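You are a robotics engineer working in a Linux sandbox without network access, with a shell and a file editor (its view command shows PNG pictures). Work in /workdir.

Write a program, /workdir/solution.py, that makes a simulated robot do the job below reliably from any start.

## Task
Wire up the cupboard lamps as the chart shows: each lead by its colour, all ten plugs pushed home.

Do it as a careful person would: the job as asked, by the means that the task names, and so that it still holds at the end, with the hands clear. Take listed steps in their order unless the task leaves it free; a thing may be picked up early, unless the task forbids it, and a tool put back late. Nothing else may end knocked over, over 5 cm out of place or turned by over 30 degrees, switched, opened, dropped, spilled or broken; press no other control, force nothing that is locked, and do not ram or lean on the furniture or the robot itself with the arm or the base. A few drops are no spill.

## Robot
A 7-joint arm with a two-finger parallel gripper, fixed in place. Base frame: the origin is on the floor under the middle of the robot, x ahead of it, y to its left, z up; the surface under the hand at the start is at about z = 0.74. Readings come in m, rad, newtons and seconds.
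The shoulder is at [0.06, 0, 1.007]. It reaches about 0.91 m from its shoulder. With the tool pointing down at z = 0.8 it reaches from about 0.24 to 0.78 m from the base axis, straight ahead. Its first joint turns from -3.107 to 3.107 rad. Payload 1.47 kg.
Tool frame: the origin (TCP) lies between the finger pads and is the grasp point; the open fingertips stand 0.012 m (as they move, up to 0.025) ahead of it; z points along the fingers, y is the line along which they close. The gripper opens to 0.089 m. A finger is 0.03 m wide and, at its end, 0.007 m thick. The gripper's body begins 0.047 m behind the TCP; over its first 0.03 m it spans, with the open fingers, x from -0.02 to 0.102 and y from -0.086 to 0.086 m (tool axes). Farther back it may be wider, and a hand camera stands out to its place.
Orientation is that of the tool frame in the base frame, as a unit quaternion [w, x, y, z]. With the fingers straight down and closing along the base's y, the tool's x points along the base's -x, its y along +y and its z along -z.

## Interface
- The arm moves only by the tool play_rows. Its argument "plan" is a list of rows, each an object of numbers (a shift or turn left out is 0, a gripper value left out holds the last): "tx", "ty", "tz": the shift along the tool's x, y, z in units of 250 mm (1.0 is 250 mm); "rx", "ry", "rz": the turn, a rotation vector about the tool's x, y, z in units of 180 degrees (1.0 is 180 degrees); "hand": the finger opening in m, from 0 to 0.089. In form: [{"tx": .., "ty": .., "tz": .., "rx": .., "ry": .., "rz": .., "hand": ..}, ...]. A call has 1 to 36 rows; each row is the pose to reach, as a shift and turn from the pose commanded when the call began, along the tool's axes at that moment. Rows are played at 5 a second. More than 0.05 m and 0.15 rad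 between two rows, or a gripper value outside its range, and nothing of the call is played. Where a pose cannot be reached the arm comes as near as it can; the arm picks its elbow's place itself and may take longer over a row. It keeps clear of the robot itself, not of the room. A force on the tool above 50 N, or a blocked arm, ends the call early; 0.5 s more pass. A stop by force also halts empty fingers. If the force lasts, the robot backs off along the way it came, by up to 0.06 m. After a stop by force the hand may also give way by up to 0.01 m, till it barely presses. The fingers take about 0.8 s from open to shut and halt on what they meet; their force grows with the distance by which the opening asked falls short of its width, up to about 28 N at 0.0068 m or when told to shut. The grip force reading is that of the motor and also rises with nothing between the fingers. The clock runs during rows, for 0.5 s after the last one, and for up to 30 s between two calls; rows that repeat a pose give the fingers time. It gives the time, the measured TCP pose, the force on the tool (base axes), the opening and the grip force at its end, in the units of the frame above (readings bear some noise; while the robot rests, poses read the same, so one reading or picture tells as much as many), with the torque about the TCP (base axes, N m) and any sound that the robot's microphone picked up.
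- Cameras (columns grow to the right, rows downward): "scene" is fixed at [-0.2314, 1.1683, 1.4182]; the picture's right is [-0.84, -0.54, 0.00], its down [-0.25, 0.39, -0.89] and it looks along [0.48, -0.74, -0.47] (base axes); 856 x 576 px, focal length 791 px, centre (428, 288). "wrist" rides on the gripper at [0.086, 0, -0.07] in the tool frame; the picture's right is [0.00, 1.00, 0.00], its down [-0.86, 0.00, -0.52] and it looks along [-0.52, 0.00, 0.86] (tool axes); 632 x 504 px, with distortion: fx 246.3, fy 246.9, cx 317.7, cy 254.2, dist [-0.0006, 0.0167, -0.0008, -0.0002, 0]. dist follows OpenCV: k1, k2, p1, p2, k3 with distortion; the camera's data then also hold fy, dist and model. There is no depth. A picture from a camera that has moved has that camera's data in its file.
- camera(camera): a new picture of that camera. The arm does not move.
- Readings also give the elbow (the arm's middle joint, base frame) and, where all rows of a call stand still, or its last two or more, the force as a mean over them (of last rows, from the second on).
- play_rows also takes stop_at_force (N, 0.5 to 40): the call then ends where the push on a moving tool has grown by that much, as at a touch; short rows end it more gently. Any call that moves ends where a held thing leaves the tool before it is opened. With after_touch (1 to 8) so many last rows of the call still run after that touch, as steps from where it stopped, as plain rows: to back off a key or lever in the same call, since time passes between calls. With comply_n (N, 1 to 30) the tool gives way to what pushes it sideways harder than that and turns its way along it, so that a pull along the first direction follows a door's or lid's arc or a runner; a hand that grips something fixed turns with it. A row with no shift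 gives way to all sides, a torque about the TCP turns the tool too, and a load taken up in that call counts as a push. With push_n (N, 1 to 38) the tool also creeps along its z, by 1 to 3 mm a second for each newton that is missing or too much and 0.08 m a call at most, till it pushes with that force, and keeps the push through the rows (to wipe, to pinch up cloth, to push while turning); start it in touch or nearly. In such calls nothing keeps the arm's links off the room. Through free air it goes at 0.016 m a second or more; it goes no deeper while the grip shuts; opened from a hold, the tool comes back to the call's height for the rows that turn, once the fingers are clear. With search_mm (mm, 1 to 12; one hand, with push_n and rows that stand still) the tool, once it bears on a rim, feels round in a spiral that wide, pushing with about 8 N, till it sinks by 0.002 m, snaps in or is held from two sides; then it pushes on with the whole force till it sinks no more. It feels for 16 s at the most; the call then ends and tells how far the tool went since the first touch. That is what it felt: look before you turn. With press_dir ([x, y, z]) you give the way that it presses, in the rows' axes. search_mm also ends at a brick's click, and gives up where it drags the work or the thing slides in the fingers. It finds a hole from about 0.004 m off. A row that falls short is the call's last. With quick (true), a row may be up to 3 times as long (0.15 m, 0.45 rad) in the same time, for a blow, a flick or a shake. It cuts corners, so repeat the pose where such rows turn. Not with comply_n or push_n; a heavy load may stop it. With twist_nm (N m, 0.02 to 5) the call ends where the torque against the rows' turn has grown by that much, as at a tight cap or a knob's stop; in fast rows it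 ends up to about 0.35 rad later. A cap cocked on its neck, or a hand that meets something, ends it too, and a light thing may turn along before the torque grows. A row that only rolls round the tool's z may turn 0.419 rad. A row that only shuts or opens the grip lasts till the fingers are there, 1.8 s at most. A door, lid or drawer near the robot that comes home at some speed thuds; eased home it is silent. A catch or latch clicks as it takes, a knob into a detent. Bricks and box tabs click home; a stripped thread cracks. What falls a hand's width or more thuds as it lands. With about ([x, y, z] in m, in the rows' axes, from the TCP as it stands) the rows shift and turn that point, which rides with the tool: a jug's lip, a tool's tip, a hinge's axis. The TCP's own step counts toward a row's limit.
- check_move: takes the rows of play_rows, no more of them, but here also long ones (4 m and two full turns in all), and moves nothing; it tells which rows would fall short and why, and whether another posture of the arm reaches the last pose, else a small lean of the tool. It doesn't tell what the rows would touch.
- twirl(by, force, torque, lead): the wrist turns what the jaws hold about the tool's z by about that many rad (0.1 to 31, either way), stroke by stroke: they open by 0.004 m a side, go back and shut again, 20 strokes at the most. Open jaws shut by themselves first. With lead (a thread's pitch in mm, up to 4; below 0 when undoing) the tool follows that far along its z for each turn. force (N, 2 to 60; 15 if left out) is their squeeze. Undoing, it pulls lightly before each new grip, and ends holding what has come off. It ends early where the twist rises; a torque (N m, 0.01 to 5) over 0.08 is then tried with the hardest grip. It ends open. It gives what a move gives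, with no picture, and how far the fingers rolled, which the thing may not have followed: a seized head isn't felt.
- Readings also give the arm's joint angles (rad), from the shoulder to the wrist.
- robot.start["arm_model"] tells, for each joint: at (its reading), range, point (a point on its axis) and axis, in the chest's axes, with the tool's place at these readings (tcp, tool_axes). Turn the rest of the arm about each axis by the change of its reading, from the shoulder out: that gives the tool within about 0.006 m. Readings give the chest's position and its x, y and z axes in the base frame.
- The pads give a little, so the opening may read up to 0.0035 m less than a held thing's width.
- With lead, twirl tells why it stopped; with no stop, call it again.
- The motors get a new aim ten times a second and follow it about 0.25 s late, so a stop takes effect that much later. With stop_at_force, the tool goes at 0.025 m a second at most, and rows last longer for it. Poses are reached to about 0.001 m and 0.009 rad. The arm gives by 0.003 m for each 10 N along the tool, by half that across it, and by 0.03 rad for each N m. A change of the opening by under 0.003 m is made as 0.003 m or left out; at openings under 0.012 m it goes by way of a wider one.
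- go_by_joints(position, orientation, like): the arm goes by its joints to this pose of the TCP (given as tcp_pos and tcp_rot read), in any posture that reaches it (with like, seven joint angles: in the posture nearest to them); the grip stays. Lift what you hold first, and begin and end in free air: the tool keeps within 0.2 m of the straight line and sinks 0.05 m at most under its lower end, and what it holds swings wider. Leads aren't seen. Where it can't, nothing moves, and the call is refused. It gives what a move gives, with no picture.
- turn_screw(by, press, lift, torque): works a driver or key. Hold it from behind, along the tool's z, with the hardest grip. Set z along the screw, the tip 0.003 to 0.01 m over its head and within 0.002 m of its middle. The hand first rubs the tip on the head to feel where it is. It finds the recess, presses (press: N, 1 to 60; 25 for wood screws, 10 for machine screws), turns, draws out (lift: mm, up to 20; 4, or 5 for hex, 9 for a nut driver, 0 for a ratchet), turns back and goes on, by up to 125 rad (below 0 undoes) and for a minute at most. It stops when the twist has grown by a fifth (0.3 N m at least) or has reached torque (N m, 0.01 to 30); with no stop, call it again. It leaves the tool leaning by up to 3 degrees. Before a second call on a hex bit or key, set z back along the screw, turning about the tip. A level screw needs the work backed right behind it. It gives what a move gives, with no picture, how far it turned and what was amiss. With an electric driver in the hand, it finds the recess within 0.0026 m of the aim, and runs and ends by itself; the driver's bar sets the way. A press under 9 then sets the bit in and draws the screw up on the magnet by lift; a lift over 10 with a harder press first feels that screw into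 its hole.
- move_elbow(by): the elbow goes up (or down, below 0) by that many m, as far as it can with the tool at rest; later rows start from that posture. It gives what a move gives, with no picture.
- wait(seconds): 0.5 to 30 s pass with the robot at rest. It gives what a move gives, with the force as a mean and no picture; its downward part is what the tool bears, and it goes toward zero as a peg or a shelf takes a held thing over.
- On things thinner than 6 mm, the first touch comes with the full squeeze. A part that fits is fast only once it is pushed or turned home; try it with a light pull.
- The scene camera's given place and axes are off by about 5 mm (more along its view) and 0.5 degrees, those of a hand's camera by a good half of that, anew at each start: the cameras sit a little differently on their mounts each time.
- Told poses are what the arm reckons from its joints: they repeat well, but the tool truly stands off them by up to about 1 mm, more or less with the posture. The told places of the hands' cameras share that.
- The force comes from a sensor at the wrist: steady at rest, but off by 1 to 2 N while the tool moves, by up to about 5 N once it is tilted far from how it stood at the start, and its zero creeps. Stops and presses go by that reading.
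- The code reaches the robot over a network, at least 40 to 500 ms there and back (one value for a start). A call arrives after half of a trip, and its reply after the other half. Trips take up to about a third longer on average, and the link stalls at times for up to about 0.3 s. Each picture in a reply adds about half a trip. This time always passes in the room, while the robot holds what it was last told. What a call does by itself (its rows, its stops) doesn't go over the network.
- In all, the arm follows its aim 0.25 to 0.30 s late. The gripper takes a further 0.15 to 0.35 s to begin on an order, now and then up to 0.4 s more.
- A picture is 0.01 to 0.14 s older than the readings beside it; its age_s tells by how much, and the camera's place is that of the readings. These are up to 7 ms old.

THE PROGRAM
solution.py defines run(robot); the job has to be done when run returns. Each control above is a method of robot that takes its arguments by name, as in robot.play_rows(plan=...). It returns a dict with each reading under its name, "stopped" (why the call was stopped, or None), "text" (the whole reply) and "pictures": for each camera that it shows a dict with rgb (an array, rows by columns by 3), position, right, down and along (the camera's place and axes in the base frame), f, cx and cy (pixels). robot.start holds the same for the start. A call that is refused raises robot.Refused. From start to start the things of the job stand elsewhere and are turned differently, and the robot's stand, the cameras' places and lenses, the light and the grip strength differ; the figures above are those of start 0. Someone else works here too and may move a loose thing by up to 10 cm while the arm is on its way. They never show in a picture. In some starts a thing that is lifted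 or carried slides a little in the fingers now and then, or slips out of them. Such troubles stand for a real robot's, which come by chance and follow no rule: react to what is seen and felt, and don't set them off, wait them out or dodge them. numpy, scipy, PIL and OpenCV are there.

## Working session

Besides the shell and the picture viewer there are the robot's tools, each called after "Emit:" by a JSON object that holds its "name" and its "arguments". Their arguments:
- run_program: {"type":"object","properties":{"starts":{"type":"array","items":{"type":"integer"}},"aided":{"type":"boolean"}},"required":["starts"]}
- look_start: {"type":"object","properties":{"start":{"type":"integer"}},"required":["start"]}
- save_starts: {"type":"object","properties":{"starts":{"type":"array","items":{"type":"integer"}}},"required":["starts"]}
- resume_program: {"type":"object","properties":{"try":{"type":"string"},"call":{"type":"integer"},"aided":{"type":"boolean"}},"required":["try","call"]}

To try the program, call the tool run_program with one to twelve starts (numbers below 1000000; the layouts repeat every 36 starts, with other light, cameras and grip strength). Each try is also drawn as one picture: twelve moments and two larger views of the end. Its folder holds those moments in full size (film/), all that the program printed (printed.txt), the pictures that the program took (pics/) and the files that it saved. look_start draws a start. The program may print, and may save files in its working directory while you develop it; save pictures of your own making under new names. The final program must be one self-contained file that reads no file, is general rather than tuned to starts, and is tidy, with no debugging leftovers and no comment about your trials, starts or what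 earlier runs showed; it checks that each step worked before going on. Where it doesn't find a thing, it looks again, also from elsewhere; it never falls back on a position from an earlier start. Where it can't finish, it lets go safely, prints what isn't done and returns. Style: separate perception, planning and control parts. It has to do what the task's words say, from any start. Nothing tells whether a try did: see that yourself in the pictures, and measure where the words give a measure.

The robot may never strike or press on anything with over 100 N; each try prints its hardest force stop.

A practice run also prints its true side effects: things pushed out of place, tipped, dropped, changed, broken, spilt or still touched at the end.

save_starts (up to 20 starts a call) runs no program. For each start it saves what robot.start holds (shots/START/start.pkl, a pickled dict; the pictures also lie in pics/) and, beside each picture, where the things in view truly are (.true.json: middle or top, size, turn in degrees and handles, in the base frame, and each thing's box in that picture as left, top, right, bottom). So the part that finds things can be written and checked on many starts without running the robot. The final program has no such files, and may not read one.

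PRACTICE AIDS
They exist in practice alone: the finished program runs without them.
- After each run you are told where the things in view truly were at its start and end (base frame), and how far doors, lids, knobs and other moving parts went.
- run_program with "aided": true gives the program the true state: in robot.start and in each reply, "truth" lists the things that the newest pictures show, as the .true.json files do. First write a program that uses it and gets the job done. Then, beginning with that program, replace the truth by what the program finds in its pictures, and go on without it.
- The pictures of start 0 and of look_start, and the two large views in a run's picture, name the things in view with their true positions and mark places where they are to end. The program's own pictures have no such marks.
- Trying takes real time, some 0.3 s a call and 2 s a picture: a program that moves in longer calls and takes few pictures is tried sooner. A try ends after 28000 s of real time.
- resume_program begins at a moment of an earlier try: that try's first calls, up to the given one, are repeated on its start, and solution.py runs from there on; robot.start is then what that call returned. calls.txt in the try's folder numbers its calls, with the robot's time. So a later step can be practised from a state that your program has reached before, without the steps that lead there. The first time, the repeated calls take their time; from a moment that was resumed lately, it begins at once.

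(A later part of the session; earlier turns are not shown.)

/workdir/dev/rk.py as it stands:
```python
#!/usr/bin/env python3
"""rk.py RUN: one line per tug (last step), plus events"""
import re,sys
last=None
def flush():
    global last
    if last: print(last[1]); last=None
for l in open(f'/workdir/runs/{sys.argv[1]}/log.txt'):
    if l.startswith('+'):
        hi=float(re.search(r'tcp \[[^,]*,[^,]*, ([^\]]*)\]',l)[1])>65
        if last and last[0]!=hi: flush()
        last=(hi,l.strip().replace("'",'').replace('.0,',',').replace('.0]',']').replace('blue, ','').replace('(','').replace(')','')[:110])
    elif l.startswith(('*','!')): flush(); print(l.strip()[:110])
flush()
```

```bash
cd /workdir; for r in 030_start5 033_start77 032_start41 033_start41; do echo "== $r"; python3 dev/rk.py $r | cut -c1-100 | head -34; tail -1 runs/$r/printed.txt | cut -c1-200; done
```

```text
== 030_start5
* pinch blue 0.1765 chart [0.8478, 0.2588, 0.74] -100.0124
+ tcp [268, -8, 92] w 0.0016 shift 0.0184 [[-12, -72], [331, 56], wiri, [23, 98]]
+ tcp [61, -42, 42] w 0.0016 shift -0.0203 [[-135, -129], [270, 56], wiri, [-19, 92]]
+ tcp [291, -8, 93] w 0.0016 shift 0.0188 [[10, -74], [300, 106], wiri, [27, 100]]
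+ tcp [61, -42, 43] w 0.0016 shift -0.0208 [[-125, -127], [254, 74], wiri, [-14, 97]]
+ tcp [313, -9, 93] w 0.0016 shift 0.0261 [[32, -71], [264, 125], wiri, [37, 102]]
+ tcp [51, -42, 42] w 0.0016 shift -0.0247 [[-115, -127], [238, 72], wiri, [-14, 99]]
+ tcp [323, -9, 93] w 0.0016 shift 0.0192 [[42, -71], [253, 120], wiri, [33, 107]]
+ tcp [51, -43, 42] w 0.0016 shift -0.0215 [[-97, -125], [236, 70], wiri, [-10, 100]]
+ tcp [334, -9, 93] w 0.0016 shift 0.0171 [[53, -69], [251, 113], wiri, [32, 107]]
+ tcp [50, -42, 42] w 0.0016 shift -0.0173 [[-85, -124], [233, 71], wiri, [-5, 103]]
+ tcp [346, -9, 93] w 0.0016 shift 0.0165 [[65, -69], [251, 104], wiri, [32, 108]]
+ tcp [40, -43, 43] w 0.0016 shift -0.0208 [[-68, -124], [226, 58], wiri, [-9, 100]]
+ tcp [367, -9, 93] w 0.0016 shift 0.0238 [[81, -53], [256, 97], wiri, [38, 106]]
+ tcp [40, -42, 42] w 0.0016 shift -0.0162 [[230, 56], wiri, [-3, 102]]
+ tcp [378, -9, 93] w 0.0016 shift 0.0244 [[97, -68], [260, 91], wiri, [40, 109]]
+ tcp [28, -43, 42] w 0.0016 shift -0.0161 [[232, 42], wiri, [-3, 102]]
+ tcp [378, -9, 94] w 0.0016 shift 0.0171 [[96, -59], [250, 77], wiri, [32, 107]]
+ tcp [18, -42, 42] w 0.0016 shift -0.0201 [[216, 38], wiri, [-8, 100]]
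+ tcp [400, -9, 93] w 0.0016 shift 0.0203 [[120, -67], [253, 70], wiri, [35, 107]]
+ tcp [18, -42, 42] w 0.0013 shift -0.0162 [[221, 36], wiri, [-2, 104]]
+ tcp [400, -9, 93] w 0.0013 shift 0.0113 [[123, -70], [245, 59], wiri, [26, 108]]
+ tcp [-15, -42, 43] w 0.0005 shift -0.014 [[189, -22], wiri, [1, 106]]
! step  SETBACK the pinched cord was lost or could not be moved
* pinch blue None chart [0.8558, 0.2532, 0.74] -104.5124
Not done: no plug is home in power unit OUT, dimmer IN, dimmer OUT, splitter IN, splitter B, splitter C, sink lamp, rack lamp.
== 033_start77
* pinch blue 0.179 chart [0.8475, 0.2616, 0.74] -100.4915
! step  SETBACK the fingers did not close on the cord
* pinch blue 0.184 chart [0.8469, 0.2637, 0.74] -100.4915
+ tcp [268, -9, 96] w 0.0021 shift 0.019 [[-9, -73], [322, 65], wiri, [24, 97]]
+ tcp [65, -42, 43] w 0.0021 shift -0.0145 [[272, 62], wiri, [-12, 90]]
+ tcp [289, -9, 97] w 0.0021 shift 0.0247 [[11, -69], [283, 113], wiri, [30, 97]]
+ tcp [54, -44, 42] w 0.0015 shift -0.02 [[-106, -125], [242, 77], wiri, [-14, 95]]
+ tcp [312, -9, 96] w 0.0015 shift 0.0232 [[32, -67], [252, 124], wiri, [32, 103]]
+ tcp [53, -43, 42] w 0.0011 shift -0.018 [[232, 83], wiri, [-9, 100]]
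+ tcp [333, -9, 96] w 0.0008 shift 0.0225 [[55, -66], [255, 117], wiri, [33, 106]]
+ tcp [43, -43, 42] w 0.0008 shift -0.0199 [[232, 67], wiri, [-11, 99]]
+ tcp [355, -8, 96] w 0.0008 shift 0.022 [[82, -70], [253, 109], wiri, [33, 106]]
+ tcp [43, -42, 42] w 0.0008 shift -0.0156 [[232, 67], wiri, [-6, 102]]
+ tcp [378, -8, 96] w 0.0004 shift 0.0247 [[258, 101], wiri, [36, 106]]
+ tcp [32, -43, 42] w 0.0004 shift -0.0174 [[227, 54], wiri, [-8, 99]]
+ tcp [388, -8, 96] w 0.0004 shift 0.0214 [[244, 92], wiri, [32, 106]]
+ tcp [32, -42, 42] w 0.0004 shift -0.0153 [[220, 57], wiri, [-5, 102]]
+ tcp [399, -8, 96] w 0.0004 shift 0.0205 [[243, 84], wiri, [32, 107]]
+ tcp [22, -42, 43] w 0.0004 shift -0.0181 [[221, 43], wiri, [-9, 100]]
+ tcp [410, -9, 96] w 0.0004 shift 0.02 [[221, 74], wiri, [30, 105]]
+ tcp [22, -43, 43] w 0.0004 shift -0.0158 [[211, 45], wiri, [-6, 102]]
+ tcp [421, -9, 96] w 0.0004 shift 0.0241 [[248, 72], wiri, [35, 106]]
+ tcp [11, -43, 42] w 0.0004 shift -0.0229 [[215, 35], wiri, [-13, 100]]
+ tcp [421, -9, 96] w 0.0004 shift 0.0198 [[190, -46], [224, 66], wiri, [30, 104]]
+ tcp [11, -42, 43] w 0.0004 shift -0.019 [[184, -60], [213, 35], wiri, [-8, 102]]
+ tcp [476, -9, 96] w 0.0004 shift -0.0074 [[296, 43]]
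* rock True
* pinch blue None chart [0.857, 0.2722, 0.74] -104.4915
Not done: no plug is home in power unit OUT, dimmer IN, dimmer OUT, splitter IN, splitter B, splitter C, sink lamp, rack lamp.
== 032_start41
* pinch blue 0.1786 chart [0.8487, 0.2594, 0.74] -100.0299
+ tcp [282, -9, 93] w 0.0007 shift 0.0216 [[1, -71], [327, 65], wiri, [27, 97]]
+ tcp [52, -42, 42] w 0.0007 shift -0.0234 [[-135, -130], [256, 62], wiri, [-21, 91]]
+ tcp [303, -9, 94] w 0.0007 shift 0.0178 [[23, -72], [257, 125], wiri, [27, 101]]
+ tcp [52, -43, 43] w 0.0007 shift -0.0223 [[-108, -126], [222, 90], wiri, [-16, 97]]
+ tcp [326, -8, 93] w 0.0005 shift 0.019 [[44, -70], [251, 128], wiri, [31, 103]]
+ tcp [53, -42, 42] w 0.0005 shift -0.0215 [[-93, -125], [196, 94], wiri, [-11, 100]]
+ tcp [348, -8, 93] w 0.0005 shift 0.0227 [[66, -65], [256, 124], wiri, [38, 107]]
+ tcp [52, -42, 42] w 0.0005 shift -0.0163 [[-69, -124], [201, 85], wiri, [-5, 101]]
* rock True
* pinch blue None chart [0.8516, 0.2567, 0.74] -106.0299
! step  SETBACK no plug that can be taken is in sight
* pinch blue None chart [0.8515, 0.2557, 0.74] -105.5299
! step  SETBACK no plug that can be taken is in sight
* pinch blue None chart [0.8529, 0.2606, 0.74] -106.0299
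! step  SETBACK no plug that can be taken is in sight
* pinch blue None chart [0.8528, 0.2613, 0.74] -106.0299
! step  SETBACK no plug that can be taken is in sight
* pinch blue None chart [0.8529, 0.2612, 0.74] -106.0299
! step  SETBACK no plug that can be taken is in sight
* pinch blue None chart [0.8516, 0.2563, 0.74] -106.0299
! step  SETBACK no plug that can be taken is in sight
* pinch blue None chart [0.8525, 0.2596, 0.74] -106.0299
! step  SETBACK no plug that can be taken is in sight
* pinch blue None chart [0.8516, 0.2568, 0.74] -106.0299
! step  SETBACK no plug that can be taken is in sight
Not done: no plug is home in power unit OUT, dimmer IN, dimmer OUT, splitter IN, splitter A, splitter B, splitter C, sink lamp, rack lamp, coffee lamp.
== 033_start41
* pinch blue 0.183 chart [0.8489, 0.2585, 0.74] -100.0343
+ tcp [286, -9, 93] w 0.0012 shift 0.0253 [[-3, -65], [329, 67], wiri, [30, 96]]
+ tcp [58, -43, 42] w 0.0012 shift -0.0219 [[-137, -131], [255, 59], wiri, [-20, 90]]
+ tcp [296, -8, 93] w 0.0012 shift 0.02 [[9, -69], [272, 117], wiri, [27, 98]]
+ tcp [57, -43, 42] w 0.0012 shift -0.0245 [[-102, -126], [230, 82], wiri, [-19, 96]]
+ tcp [319, -9, 93] w 0.0012 shift 0.0226 [[30, -65], [249, 128], wiri, [34, 103]]
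+ tcp [58, -42, 42] w 0.0012 shift -0.0213 [[-74, -123], [228, 81], wiri, [-12, 100]]
+ tcp [341, -9, 92] w 0.0007 shift 0.0234 [[52, -63], [254, 119], wiri, [37, 105]]
+ tcp [46, -42, 42] w 0.0007 shift -0.0206 [[-54, -122], [225, 66], wiri, [-12, 98]]
+ tcp [352, -8, 93] w 0.0007 shift 0.0162 [[66, -72], [249, 107], wiri, [29, 105]]
+ tcp [47, -43, 42] w 0.0007 shift -0.0201 [[-26, -121], [192, 79], wiri, [-10, 99]]
+ tcp [363, -9, 93] w 0.0005 shift 0.0171 [[77, -72], [250, 103], wiri, [30, 105]]
+ tcp [46, -42, 42] w 0.0005 shift -0.0184 [[196, 74], wiri, [-8, 100]]
+ tcp [373, -8, 92] w 0.0005 shift 0.0165 [[89, -68], [251, 95], wiri, [30, 106]]
+ tcp [36, -43, 42] w 0.0005 shift -0.02 [[194, 63], wiri, [-11, 100]]
+ tcp [384, -9, 92] w 0.0005 shift 0.0161 [[101, -71], [249, 87], wiri, [29, 106]]
+ tcp [36, -42, 42] w 0.0005 shift -0.018 [[198, 59], wiri, [-7, 101]]
+ tcp [407, -9, 93] w 0.0005 shift 0.0241 [[123, -67], [258, 82], wiri, [39, 106]]
+ tcp [25, -43, 43] w 0.0005 shift -0.0195 [[35, -116], [214, 38], wiri, [-10, 99]]
+ tcp [406, -9, 92] w 0.0005 shift 0.0161 [[125, -72], [247, 69], wiri, [29, 105]]
+ tcp [25, -43, 42] w 0.0005 shift -0.0178 [[35, -116], [207, 41], wiri, [-7, 101]]
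+ tcp [417, -9, 93] w 0.0005 shift 0.021 [[135, -68], [253, 68], wiri, [35, 106]]
+ tcp [14, -42, 43] w 0.0005 shift -0.0219 [[45, -114], [206, 31], wiri, [-12, 99]]
+ tcp [417, -9, 93] w 0.0005 shift 0.0171 [[136, -71], [248, 62], wiri, [30, 105]]
+ tcp [14, -43, 42] w 0.0005 shift -0.0195 [[44, -115], [209, 30], wiri, [-8, 102]]
+ tcp [428, -9, 93] w 0.0005 shift 0.0173 [[145, -68], [252, 55], wiri, [31, 106]]
+ tcp [3, -43, 42] w 0.0005 shift -0.0206 [[49, -114], [204, 22], wiri, [-10, 101]]
+ tcp [439, -9, 93] w 0.0005 shift 0.018 [[157, -67], [242, 48], wiri, [32, 106]]
+ tcp [3, -42, 42] w 0.0005 shift -0.0173 [[54, -113], [210, 19], wiri, [-5, 104]]
+ tcp [450, -9, 92] w 0.0005 shift 0.0239 [[167, -64], [262, 44], wiri, [39, 108]]
+ tcp [-8, -43, 43] w 0.0005 shift -0.0212 [[203, 9], wiri, [-11, 101]]
+ tcp [450, -9, 92] w 0.0005 shift 0.0209 [[170, -68], [233, 38], wiri, [36, 106]]
+ tcp [-8, -42, 42] w 0.0005 shift -0.0237 [[190, 14], wiri, [-12, 101]]
+ tcp [450, -9, 93] w 0.0005 shift 0.0201 [[233, 39], wiri, [34, 107]]
Not done: no plug is home in power unit OUT, dimmer IN, dimmer OUT, splitter IN, splitter A, splitter B, splitter C, sink lamp, rack lamp, coffee lamp.
```

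```bash
cd /workdir; sed -n '/    SNAG = /,/    def __init__/p; /    def grip_cord/,/    def insert/p; /def holding_cord/,+2p; /def free_pinched_cord/,/def plug_in/p' runs/033_start77/solution.py; sed -n '/^def plan_rocking/,/^def plan_lay/p' runs/033_start77/solution.py | tail -22;  python3 dev/rk.py 033_start41 | cut -c1-100 | tail -n +35; python3 dev/rk.py 039_start113 | cut -c1-100
```

```text
    def holding_cord(self):
        return between(self.width, 0.0005, 0.008)

    SNAG = 12.0  # N; more than this on the way means that the cord is caught
    SWAY = 0.016  # how far a tug on a pinched cord takes the chart from its place
    MOST_STROKES = 20  # to and fro

    def __init__(self, eyes):
    def grip_cord(self, grasp):
        """Come down astride a cord till a finger is on the table, and close the fingers."""
        arm = self.arm
        if not self.eyes.travel(grasp.hover()):
            raise Setback("the pinched cord is out of reach")
        arm.move(grasp.tool.offset((0, 0, -0.02)), speed=0.08)
        arm.move(grasp.tool, speed=0.015, stop_at_force=3, free=False)
        if np.linalg.norm(arm.pose.p - grasp.tool.p) > 0.005:
            raise Setback("the fingers met something above the cord")
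        arm.move(grasp.tool, hand=0.0, free=False)
        arm.grip(0.0)
        self.held = grasp.held
        arm.move(grasp.tool.offset((0, 0, -0.015)), speed=0.025)
        if not arm.holding_cord():
            raise Setback("the fingers did not close on the cord")

    def draw_cord(self, pose):
        if not self.arm.move(pose, speed=0.025, stop_at_force=self.SNAG):
            raise Setback("the pinched cord could not be moved")

    def rock(self, rocking):
        """Tug a pinched cord both ways till the chart stays behind; tells whether it came along at all."""
        self.eyes.travel(self.arm.kinematics.tool)
        at_rest = self.eyes.watch_chart()
        self.grip_cord(rocking.grasp)
        shift = drift = self.bench.chart_at_first.into(self.bench.chart.p)[0]
        slack_steps = Counter()
        for tug in rocking.tugs * self.MOST_STROKES:
            goal = max(self.SWAY, tug.way * shift + self.SWAY / 2)
            for step in range(slack_steps[tug.way], len(tug.poses)):
                self.draw_cord(tug.poses[step])
                seen = chart_shift(at_rest, self.eyes.watch_chart())
                if seen is None or abs(drift + seen) > 3 * self.SWAY:
                    raise Setback("the chart is hidden or is being dragged away")
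                shift = drift + seen
                if tug.way * shift > goal:
                    slack_steps[tug.way] = max(step - 2, 0)
                    break
            else:
                break
        self.draw_cord(tug.rest)
        self.let_go()
        return bool(slack_steps)

    def insert(self, seat):
    def free_pinched_cord(self, table_map, plugs, colours):
        """If the chart pinches a cord of one of these colours, work that cord loose; tells whether there was one."""
        for colour in sorted(colours.intersection(self.at_work) - self.unpinched):
            pinch = find_pinch(table_map.views, self.bench.chart, colour, plugs)
            if pinch is not None:
                self.at_work = [colour]
                rocking = plan_rocking(self.kinematics, self.bench, pinch)
                if rocking is None:
                    raise Setback("the pinched cord is out of reach")
                if not self.hand.rock(rocking):
                    self.unpinched.add(colour)
                return True
        return False

    def plug_in(self, chooser, plug):
            poses = [leaning(chart.offset((side * x, y, z), UP * np.pi * (side < 0)), lean) for x, y, z in line]
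            if passable(kinematics, bench, origin, poses[0], poses[-1], origin):
                return poses
        return None

    ranges = [np.arange(0.0, most, 0.011) for most in (0.24, 0.2, 0.16, 0.12)]
    for aside, lean, spot in product((0.0, 0.006), (0.0, 0.12, 0.24), pinch.cord):
        grasp = Grasp(leaning(spot.shifted(UP * 0.009 * lean - chart.R[:, 1] * aside), lean), tips, lean)
        if kinematics.solve(grasp.tool) is None or clearance([grasp.tool], bench.boxes()) < 0.0:
            continue
        length = np.linalg.norm(spot.p - chart.out([pinch.along, 0, 0]))
        high = stroke(grasp.hover(), [[(along + 0.6 * length + step, -0.005, 0.8 * length - 0.01) for step in steps]
                                      for steps in ranges])
        low = high and stroke(high[0], [[(along - length - step, -0.033, 0.02) for step in steps] for steps in ranges[1:]])
        beyond = low and stroke(high[-1], [[(half + 0.05, y, 0.012)] for y in (-0.03, -0.015, 0.0)])
        before = beyond and stroke(low[-1], [[(along - 0.9 * length, y, 0.012)] for y in (-0.055, -0.045, -0.033)])
        if before:
            return Rocking(grasp, (Tug(high, side, beyond[0]), Tug(low, -side, before[0])))
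    return None


def plan_lay(kinematics, bench, colour, start, held, tail, landings):
+ tcp [3, -42, 43] w 0.0005 shift -0.0169 [[221, -70], [202, 23], wiri, [-2, 107]]
+ tcp [450, -8, 92] w 0.0005 shift 0.0186 [[290, -50], [234, 40], wiri, [35, 109]]
+ tcp [-8, -42, 43] w 0.0005 shift -0.0225 [[187, -43], [203, 11], wiri, [-11, 102]]
+ tcp [450, -9, 93] w 0.0005 shift 0.0215 [[266, -19], [234, 37], wiri, [35, 106]]
+ tcp [-8, -42, 42] w 0.0005 shift -0.0212 [[175, -52], [192, 15], wiri, [-9, 102]]
+ tcp [450, -8, 92] w 0.0005 shift 0.0216 [[249, -22], [234, 36], wiri, [36, 106]]
+ tcp [-8, -42, 42] w 0.0005 shift -0.0215 [[173, -55], [199, 10], wiri, [-11, 101]]
* rock True
* pinch blue 0.209 chart [0.8602, 0.281, 0.74] -106.0343
+ tcp [448, -9, 128] w 0.0023 shift 0.048 [[254, -38], wiri, [52, 96]]
+ tcp [10, -44, 41] w 0.0023 shift 0.0015 [[187, -49], wiri, [1, 90]]
+ tcp [448, -9, 128] w 0.0023 shift 0.0488 [[254, -29], wiri, [52, 94]]
+ tcp [9, -44, 41] w 0.0023 shift 0.0032 [[184, -50], wiri, [3, 89]]
+ tcp [448, -9, 128] w 0.0023 shift 0.0489 [[258, -26], wiri, [52, 94]]
+ tcp [10, -44, 41] w 0.0023 shift 0.0024 [[186, -50], wiri, [2, 89]]
+ tcp [448, -8, 127] w 0.0023 shift 0.0491 [[258, -27], wiri, [51, 93]]
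+ tcp [10, -45, 41] w 0.0023 shift 0.0031 [[186, -49], wiri, [3, 89]]
+ tcp [448, -9, 128] w 0.0023 shift 0.0482 [[255, -27], wiri, [52, 95]]
+ tcp [10, -45, 40] w 0.0023 shift 0.0023 [[186, -49], wiri, [2, 89]]
+ tcp [448, -9, 128] w 0.0023 shift 0.0493 [[259, -21], wiri, [52, 94]]
+ tcp [10, -45, 41] w 0.0023 shift 0.0035 [[181, -51], wiri, [3, 89]]
+ tcp [448, -8, 127] w 0.0023 shift 0.0488 [[261, -24], wiri, [53, 95]]
+ tcp [21, -45, 40] w 0.0023 shift 0.0076 [[191, -52], wiri, [9, 92]]
+ tcp [448, -9, 128] w 0.0023 shift 0.049 [[265, -33], wiri, [53, 96]]
+ tcp [10, -44, 40] w 0.0023 shift 0.0028 [[191, -48], wiri, [2, 89]]
+ tcp [448, -9, 128] w 0.0023 shift 0.0495 [[259, -17], wiri, [53, 94]]
+ tcp [10, -45, 41] w 0.0023 shift 0.0013 [[182, -52], wiri, [0, 87]]
+ tcp [449, -9, 128] w 0.0023 shift 0.0501 [[259, -25], wiri, [52, 93]]
+ tcp [10, -44, 40] w 0.0023 shift 0.0022 [[180, -50], wiri, [2, 89]]
+ tcp [448, -9, 128] w 0.0023 shift 0.0494 [[261, -30], wiri, [53, 94]]
+ tcp [10, -44, 41] w 0.0023 shift 0.0019 [[188, -49], wiri, [2, 89]]
+ tcp [448, -9, 129] w 0.0023 shift 0.0496 [[261, -29], wiri, [53, 94]]
+ tcp [10, -45, 40] w 0.0023 shift 0.0027 [[187, -49], wiri, [3, 90]]
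+ tcp [448, -8, 127] w 0.0023 shift 0.05 [[265, -21], wiri, [53, 94]]
+ tcp [10, -44, 39] w 0.0023 shift 0.0029 [[181, -49], wiri, [2, 90]]
+ tcp [448, -9, 128] w 0.0023 shift 0.049 [[263, -25], wiri, [53, 95]]
+ tcp [11, -43, 40] w 0.0023 shift 0.0024 [[182, -50], wiri, [2, 90]]
+ tcp [448, -9, 128] w 0.0023 shift 0.0495 [[264, -26], wiri, [53, 95]]
+ tcp [10, -44, 40] w 0.0023 shift 0.0018 [[182, -50], wiri, [1, 90]]
+ tcp [448, -9, 127] w 0.0023 shift 0.0499 [[261, -31], wiri, [53, 94]]
+ tcp [10, -44, 40] w 0.0023 shift 0.0026 [[186, -49], wiri, [2, 90]]
+ tcp [448, -9, 128] w 0.0023 shift 0.0493 [[261, -31], wiri, [53, 94]]
+ tcp [10, -45, 40] w 0.0023 shift 0.0019 [[185, -50], wiri, [1, 88]]
+ tcp [437, -9, 128] w 0.0023 shift 0.0399 [[252, -27], wiri, [44, 95]]
+ tcp [20, -44, 40] w 0.0023 shift 0.0061 [[185, -52], wiri, [9, 93]]
+ tcp [448, -9, 128] w 0.0023 shift 0.0482 [[266, -33], wiri, [54, 97]]
+ tcp [21, -44, 40] w 0.0023 shift 0.0075 [[197, -49], wiri, [9, 92]]
+ tcp [448, -9, 128] w 0.0023 shift 0.0491 [[264, -26], wiri, [54, 95]]
+ tcp [10, -44, 40] w 0.0023 shift 0.0019 [[179, -51], wiri, [1, 88]]
* rock True
* pinch blue 0.209 chart [0.8563, 0.2888, 0.74] -108.0343
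! step  SETBACK the fingers did not close on the cord
* pinch blue 0.209 chart [0.8546, 0.2931, 0.74] -108.5343
+ tcp [384, -5, 101] w 0.0028 shift 0.0 [[423, 7], [213, 28], wiri, [4, 95]]
* rock False
! step  SETBACK no plug that can be taken is in sight
! step  SETBACK no plug that can be taken is in sight
* pinch blue 0.181 chart [0.8465, 0.2609, 0.74] -100.4773
+ tcp [284, -9, 92] w 0.0011 shift 0.0249 [[2, -73], [332, 70], wiri, [30, 97]]
+ tcp [56, -42, 43] w 0.0011 shift -0.0216 [[256, 64], wiri, [-19, 92]]
+ tcp [306, -8, 93] w 0.0004 shift 0.0202 [[25, -70], [257, 122], wiri, [27, 100]]
+ tcp [45, -42, 43] w 0.0 shift -0.0228 [[221, 86], wiri, [-16, 98]]
! step  SETBACK the pinched cord could not be moved
* pinch blue 0.193 chart [0.8532, 0.2901, 0.74] -105.4773
+ tcp [505, -9, 122] w 0.0027 shift 0.0465 [[429, 7]]
* rock False
! step  SETBACK no plug that can be taken is in sight
```

```bash
cd /workdir; ls dev/bak; for f in src/*.py; do echo "== $f"; diff -q $f dev/bak/src_0130/$(basename $f); done; cat build.sh; wc -l src/*.py
```

```text
src_0040
src_0045
src_0130
src_0135
src_1638
src_1815
src_1840_plugrock
src_1915
src_1930_cordgrip
src_2000_plugtugs
src_2200
== src/00_head.py
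Files src/00_head.py and dev/bak/src_0130/00_head.py differ
== src/10_view.py
== src/20_bench.py
== src/30_plugs.py
Files src/30_plugs.py and dev/bak/src_0130/30_plugs.py differ
== src/40_plan.py
== src/50_work.py
Files src/50_work.py and dev/bak/src_0130/50_work.py differ
== src/60_arm.py
== src/70_survey.py
== src/80_hand.py
Files src/80_hand.py and dev/bak/src_0130/80_hand.py differ
== src/90_job.py
#!/bin/bash
# usage: ./build.sh [extra dev files...]
cd /workdir && cat src/*.py "$@" > solution.py && python3 -c "import ast;ast.parse(open('solution.py').read())" && wc -l solution.py
   207 src/00_head.py
   209 src/10_view.py
   185 src/20_bench.py
   246 src/30_plugs.py
   159 src/40_plan.py
   348 src/50_work.py
   125 src/60_arm.py
   166 src/70_survey.py
   254 src/80_hand.py
   192 src/90_job.py
  2091 total
```

```bash
cd /workdir; diff -ru dev/bak/src_0130 src
```

```text
diff -ru dev/bak/src_0130/00_head.py src/00_head.py
--- dev/bak/src_0130/00_head.py	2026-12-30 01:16:27.571584323 +0000
+++ src/00_head.py	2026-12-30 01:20:54.890341535 +0000
@@ -7,7 +7,7 @@
 from collections import Counter
 from dataclasses import dataclass
 from functools import cached_property, lru_cache, partial
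-from itertools import product
+from itertools import product, takewhile
 
 import cv2
 import numpy as np
diff -ru dev/bak/src_0130/30_plugs.py src/30_plugs.py
--- dev/bak/src_0130/30_plugs.py	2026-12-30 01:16:27.571752504 +0000
+++ src/30_plugs.py	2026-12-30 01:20:54.890858435 +0000
@@ -212,10 +212,11 @@
         return np.c_[xs, ys[shows.argmax(axis=0)] + 0.001][shows.any(axis=0)]
 
     half, foot = CHART_WIDTH / 2, np.array([-0.004, -0.003])
-    blocked = [side for side in (-1, 1) if not len(cord_at(side * np.arange(half + 0.005, half + 0.35, 0.001), foot))]
-    in_front = sum(plug.colour == colour and chart.into(plug.frame.p)[1] < 0 for plug in plugs)
+    depths = [chart.into(plug.frame.p)[1] for plug in plugs if plug.colour == colour]
+    blocked = [side for side in (-1, 1)
+               if len(depths) < 2 or not len(cord_at(side * np.arange(half + 0.005, half + 0.35, 0.001), foot))]
     touches = [x for side in blocked for x, _ in cord_at(side * np.arange(0.0, half, 0.001), foot)]
-    if in_front >= len(blocked) or not touches:
+    if sum(depth < 0 for depth in depths) >= len(blocked) or not touches:
         return None
     along = max(touches, key=abs)
     line = cord_at(along - np.sign(along) * np.arange(0.07, 0.24, 0.01), np.arange(-0.09, -0.002, 0.001))
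diff -ru dev/bak/src_0130/50_work.py src/50_work.py
--- dev/bak/src_0130/50_work.py	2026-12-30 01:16:27.571722284 +0000
+++ src/50_work.py	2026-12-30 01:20:54.917818314 +0000
@@ -6,6 +6,7 @@
 CARRY = 0.04  # how far above the sockets it is carried
 HOVER = 0.055  # how far the hand stands back from a grasp
 BEND = 0.035  # radius with which a cord droops
+SKIM = 0.02  # how far above the table a cord is drawn along
 FOREARM = 0.15  # how far the forearm bulges from the line through the elbow and the wrist
 LEANS = [(0, 0), (0.18, 0), (0.32, 0), (0, 0.13), (0, -0.13), (0.2, 0.15), (0.2, -0.15), (0, 0.24), (0, -0.24),
          (-0.2, 0), (0.32, 0.24), (0.32, -0.24), (-0.2, 0.24), (-0.2, -0.24), (0.5, 0), (-0.4, 0)]  # pitch, roll
@@ -41,14 +42,16 @@
 class Tug:
     poses: list  # in which a pinched cord is drawn ever farther
     way: float  # 1 if that drags the chart to its right, -1 to its left
-    rest: Frame  # where the cord is laid down, if this tug is the last
 
 
 @dataclass
 class Rocking:
     """How a pinched cord is worked loose."""
     grasp: Grasp
-    tugs: tuple
+    fresh: Frame  # where the fingers stand upright on the table to take a fresh hold
+    low: Tug  # away from the corner
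+    high: Tug  # beyond the corner
+    rest: Frame  # where the cord is laid down when the high tug has freed it
 
 
 def fingertips():
@@ -189,8 +192,8 @@
 def plan_rocking(kinematics, bench, pinch):
     """How to walk a pinched cord along the chart's foot and out at its corner; or None.
 
-    A steady pull only drags the chart. So the cord is taken close by, and tugged by turns up and beyond the corner
-    and low and away from it.
+    A steady pull only drags the chart. So the cord is taken close by, and tugged by turns low and away from the corner
+    and up and beyond it.
     """
     chart, half, side, along = bench.chart, CHART_WIDTH / 2, np.sign(pinch.along), abs(pinch.along)
     tips = Frame(np.array([0, 0, fingertip_z(OPENING)]), FINGERS_DOWN)
@@ -199,27 +202,35 @@
         """The tool pose with the fingertips at this frame, leaning away from the robot."""
         return Frame(frame.p, turn(-lean * turn(UP * kinematics.bearing(frame.p))[:, 1]) @ frame.R) @ tips.inverse()
 
+    def place(x, y, z, pitch=0.0):
+        return chart.offset((side * x, y, z), UP * np.pi * (side < 0)).offset(rotvec=(0, -pitch, 0))
+
+    def has_room(pose):
+        return kinematics.solve(pose) is not None and clearance([pose], bench.boxes()) > 0.0
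+
     def stroke(origin, lines):
         """Tool poses along the first of these lines of places that the hand can follow, coming from the origin."""
         for line, lean in product(lines, (0.0, 0.15, 0.3, 0.45, 0.6)):
-            poses = [leaning(chart.offset((side * x, y, z), UP * np.pi * (side < 0)), lean) for x, y, z in line]
+            poses = [leaning(place(*point), lean) for point in line]
             if passable(kinematics, bench, origin, poses[0], poses[-1], origin):
                 return poses
         return None
 
-    ranges = [np.arange(0.0, most, 0.011) for most in (0.24, 0.2, 0.16, 0.12)]
+    ranges = [np.arange(0.0, most, 0.011) for most in (0.28, 0.22, 0.16, 0.12)]
     for aside, lean, spot in product((0.0, 0.006), (0.0, 0.12, 0.24), pinch.cord):
         grasp = Grasp(leaning(spot.shifted(UP * 0.009 * lean - chart.R[:, 1] * aside), lean), tips, lean)
-        if kinematics.solve(grasp.tool) is None or clearance([grasp.tool], bench.boxes()) < 0.0:
+        if not has_room(grasp.tool):
             continue
         length = np.linalg.norm(spot.p - chart.out([pinch.along, 0, 0]))
-        high = stroke(grasp.hover(), [[(along + 0.6 * length + step, -0.005, 0.8 * length - 0.01) for step in steps]
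-                                      for steps in ranges])
-        low = high and stroke(high[0], [[(along - length - step, -0.033, 0.02) for step in steps] for steps in ranges[1:]])
-        beyond = low and stroke(high[-1], [[(half + 0.05, y, 0.012)] for y in (-0.03, -0.015, 0.0)])
-        before = beyond and stroke(low[-1], [[(along - 0.9 * length, y, 0.012)] for y in (-0.055, -0.045, -0.033)])
-        if before:
-            return Rocking(grasp, (Tug(high, side, beyond[0]), Tug(low, -side, before[0])))
+        slack = product(np.arange(length, 0.02, -0.005), np.arange(0.035, 0.1, 0.005))
+        upright = (leaning(place(along - back, -out, 0), 0.0) for back, out in slack if np.hypot(back, out) < length)
+        fresh = next(filter(has_room, upright), grasp.tool)
+        low = stroke(grasp.hover(), [[(along - 0.9 * length - step, -0.035, SKIM) for step in steps] for steps in ranges[2:]])
+        high = low and stroke(low[0], [[(along + 0.6 * length + 0.9 * step, -0.005, 0.8 * length - 0.01 + 0.4 * step, 0.5)
+                                        for step in steps] for steps in ranges])
+        rest = high and stroke(high[-1], [[(half + 0.05, y, 0.012)] for y in (-0.03, -0.015, 0.0)])
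+        if rest:
+            return Rocking(grasp, fresh, Tug(low, -side), Tug(high, side), rest[0])
     return None
 
 
diff -ru dev/bak/src_0130/80_hand.py src/80_hand.py
--- dev/bak/src_0130/80_hand.py	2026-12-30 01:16:27.571856744 +0000
+++ src/80_hand.py	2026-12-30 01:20:54.918049134 +0000
@@ -86,7 +86,8 @@
 
     SNAG = 12.0  # N; more than this on the way means that the cord is caught
     SWAY = 0.016  # how far a tug on a pinched cord takes the chart from its place
-    MOST_STROKES = 5  # to and fro with one grip, for the cord creeps out of the fingers
+    MOST_STROKES = 24  # to and fro
+    FULL_HOLD = 0.002  # the fingers come closer than this as a cord creeps out over their tips
 
     def __init__(self, eyes):
         self.eyes, self.arm, self.bench = eyes, eyes.arm, eyes.bench
@@ -154,19 +155,17 @@
     def lift(self):
         self.carry(self.arm.aim.offset((0, 0, -HOVER)), careful=True)
 
-    def grip_cord(self, grasp):
-        """Come down astride a cord till a finger is on the table, and close the fingers."""
+    def pick_cord(self, tool):
+        """Come down astride a cord till a finger is on the table, close the fingers and lift it."""
         arm = self.arm
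-        if not self.eyes.travel(grasp.hover()):
-            raise Setback("the pinched cord is out of reach")
-        arm.move(grasp.tool.offset((0, 0, -0.02)), speed=0.08)
-        arm.move(grasp.tool, speed=0.015, stop_at_force=3, free=False)
-        if np.linalg.norm(arm.pose.p - grasp.tool.p) > 0.005:
+        arm.move(tool, speed=0.015, stop_at_force=3, free=False)
+        if np.linalg.norm(arm.pose.p - tool.p) > 0.005:
             raise Setback("the fingers met something above the cord")
-        arm.move(grasp.tool, hand=0.0, free=False)
+        if arm.width < OPENING / 2:
+            arm.grip(0.013)
+        arm.move(tool, hand=0.0, free=False)
         arm.grip(0.0)
-        self.held = grasp.held
-        arm.move(grasp.tool.offset((0, 0, -0.015)), speed=0.025)
+        arm.move(tool.offset((0, 0, -SKIM)), speed=0.025)
         if not arm.holding_cord():
             raise Setback("the fingers did not close on the cord")
 
@@ -175,26 +174,36 @@
             raise Setback("the pinched cord could not be moved")
 
     def rock(self, rocking):
-        """Tug a pinched cord both ways a few times, or till the chart stays behind; tells whether it came along at all."""
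-        self.eyes.travel(self.arm.kinematics.tool)
-        at_rest = self.eyes.watch_chart()
-        self.grip_cord(rocking.grasp)
+        """Tug a pinched cord both ways till the chart stays behind; tells whether it came along at all."""
+        arm, eyes = self.arm, self.eyes
+        eyes.travel(arm.kinematics.tool)
+        at_rest = eyes.watch_chart()
+        if not eyes.travel(rocking.grasp.hover()):
+            raise Setback("the pinched cord is out of reach")
+        arm.move(rocking.grasp.tool.offset((0, 0, -SKIM)), speed=0.08)
+        self.held = rocking.grasp.held
+        self.pick_cord(rocking.grasp.tool)
         shift = drift = self.bench.chart_at_first.into(self.bench.chart.p)[0]
         slack_steps = Counter()
-        for tug in rocking.tugs * self.MOST_STROKES:
-            goal = max(self.SWAY, tug.way * shift + self.SWAY / 2)
+        for tug in [rocking.low, rocking.high] * self.MOST_STROKES + [rocking.low]:
+            if arm.width < self.FULL_HOLD:
+                self.draw_cord(rocking.fresh.offset((0, 0, -SKIM)))
+                self.pick_cord(rocking.fresh)
+            before = shift
             for step in range(slack_steps[tug.way], len(tug.poses)):
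                 self.draw_cord(tug.poses[step])
-                seen = chart_shift(at_rest, self.eyes.watch_chart())
+                seen = chart_shift(at_rest, eyes.watch_chart())
                 if seen is None or abs(drift + seen) > 3 * self.SWAY:
                     raise Setback("the chart is hidden or is being dragged away")
                 shift = drift + seen
-                if tug.way * shift > goal:
-                    slack_steps[tug.way] = max(step - 2, 0)
+                if tug.way * shift > max(self.SWAY, tug.way * before + self.SWAY / 2):
                     break
-            else:
+            if tug.way * (shift - before) > self.SWAY / 2:
+                slack_steps[tug.way] = max(step - 2, 0)
+            elif slack_steps or tug is rocking.high:
                 break
-        self.draw_cord(tug.rest)
+        if tug is rocking.high:
+            self.draw_cord(rocking.rest)
         self.let_go()
         return bool(slack_steps)
 
```

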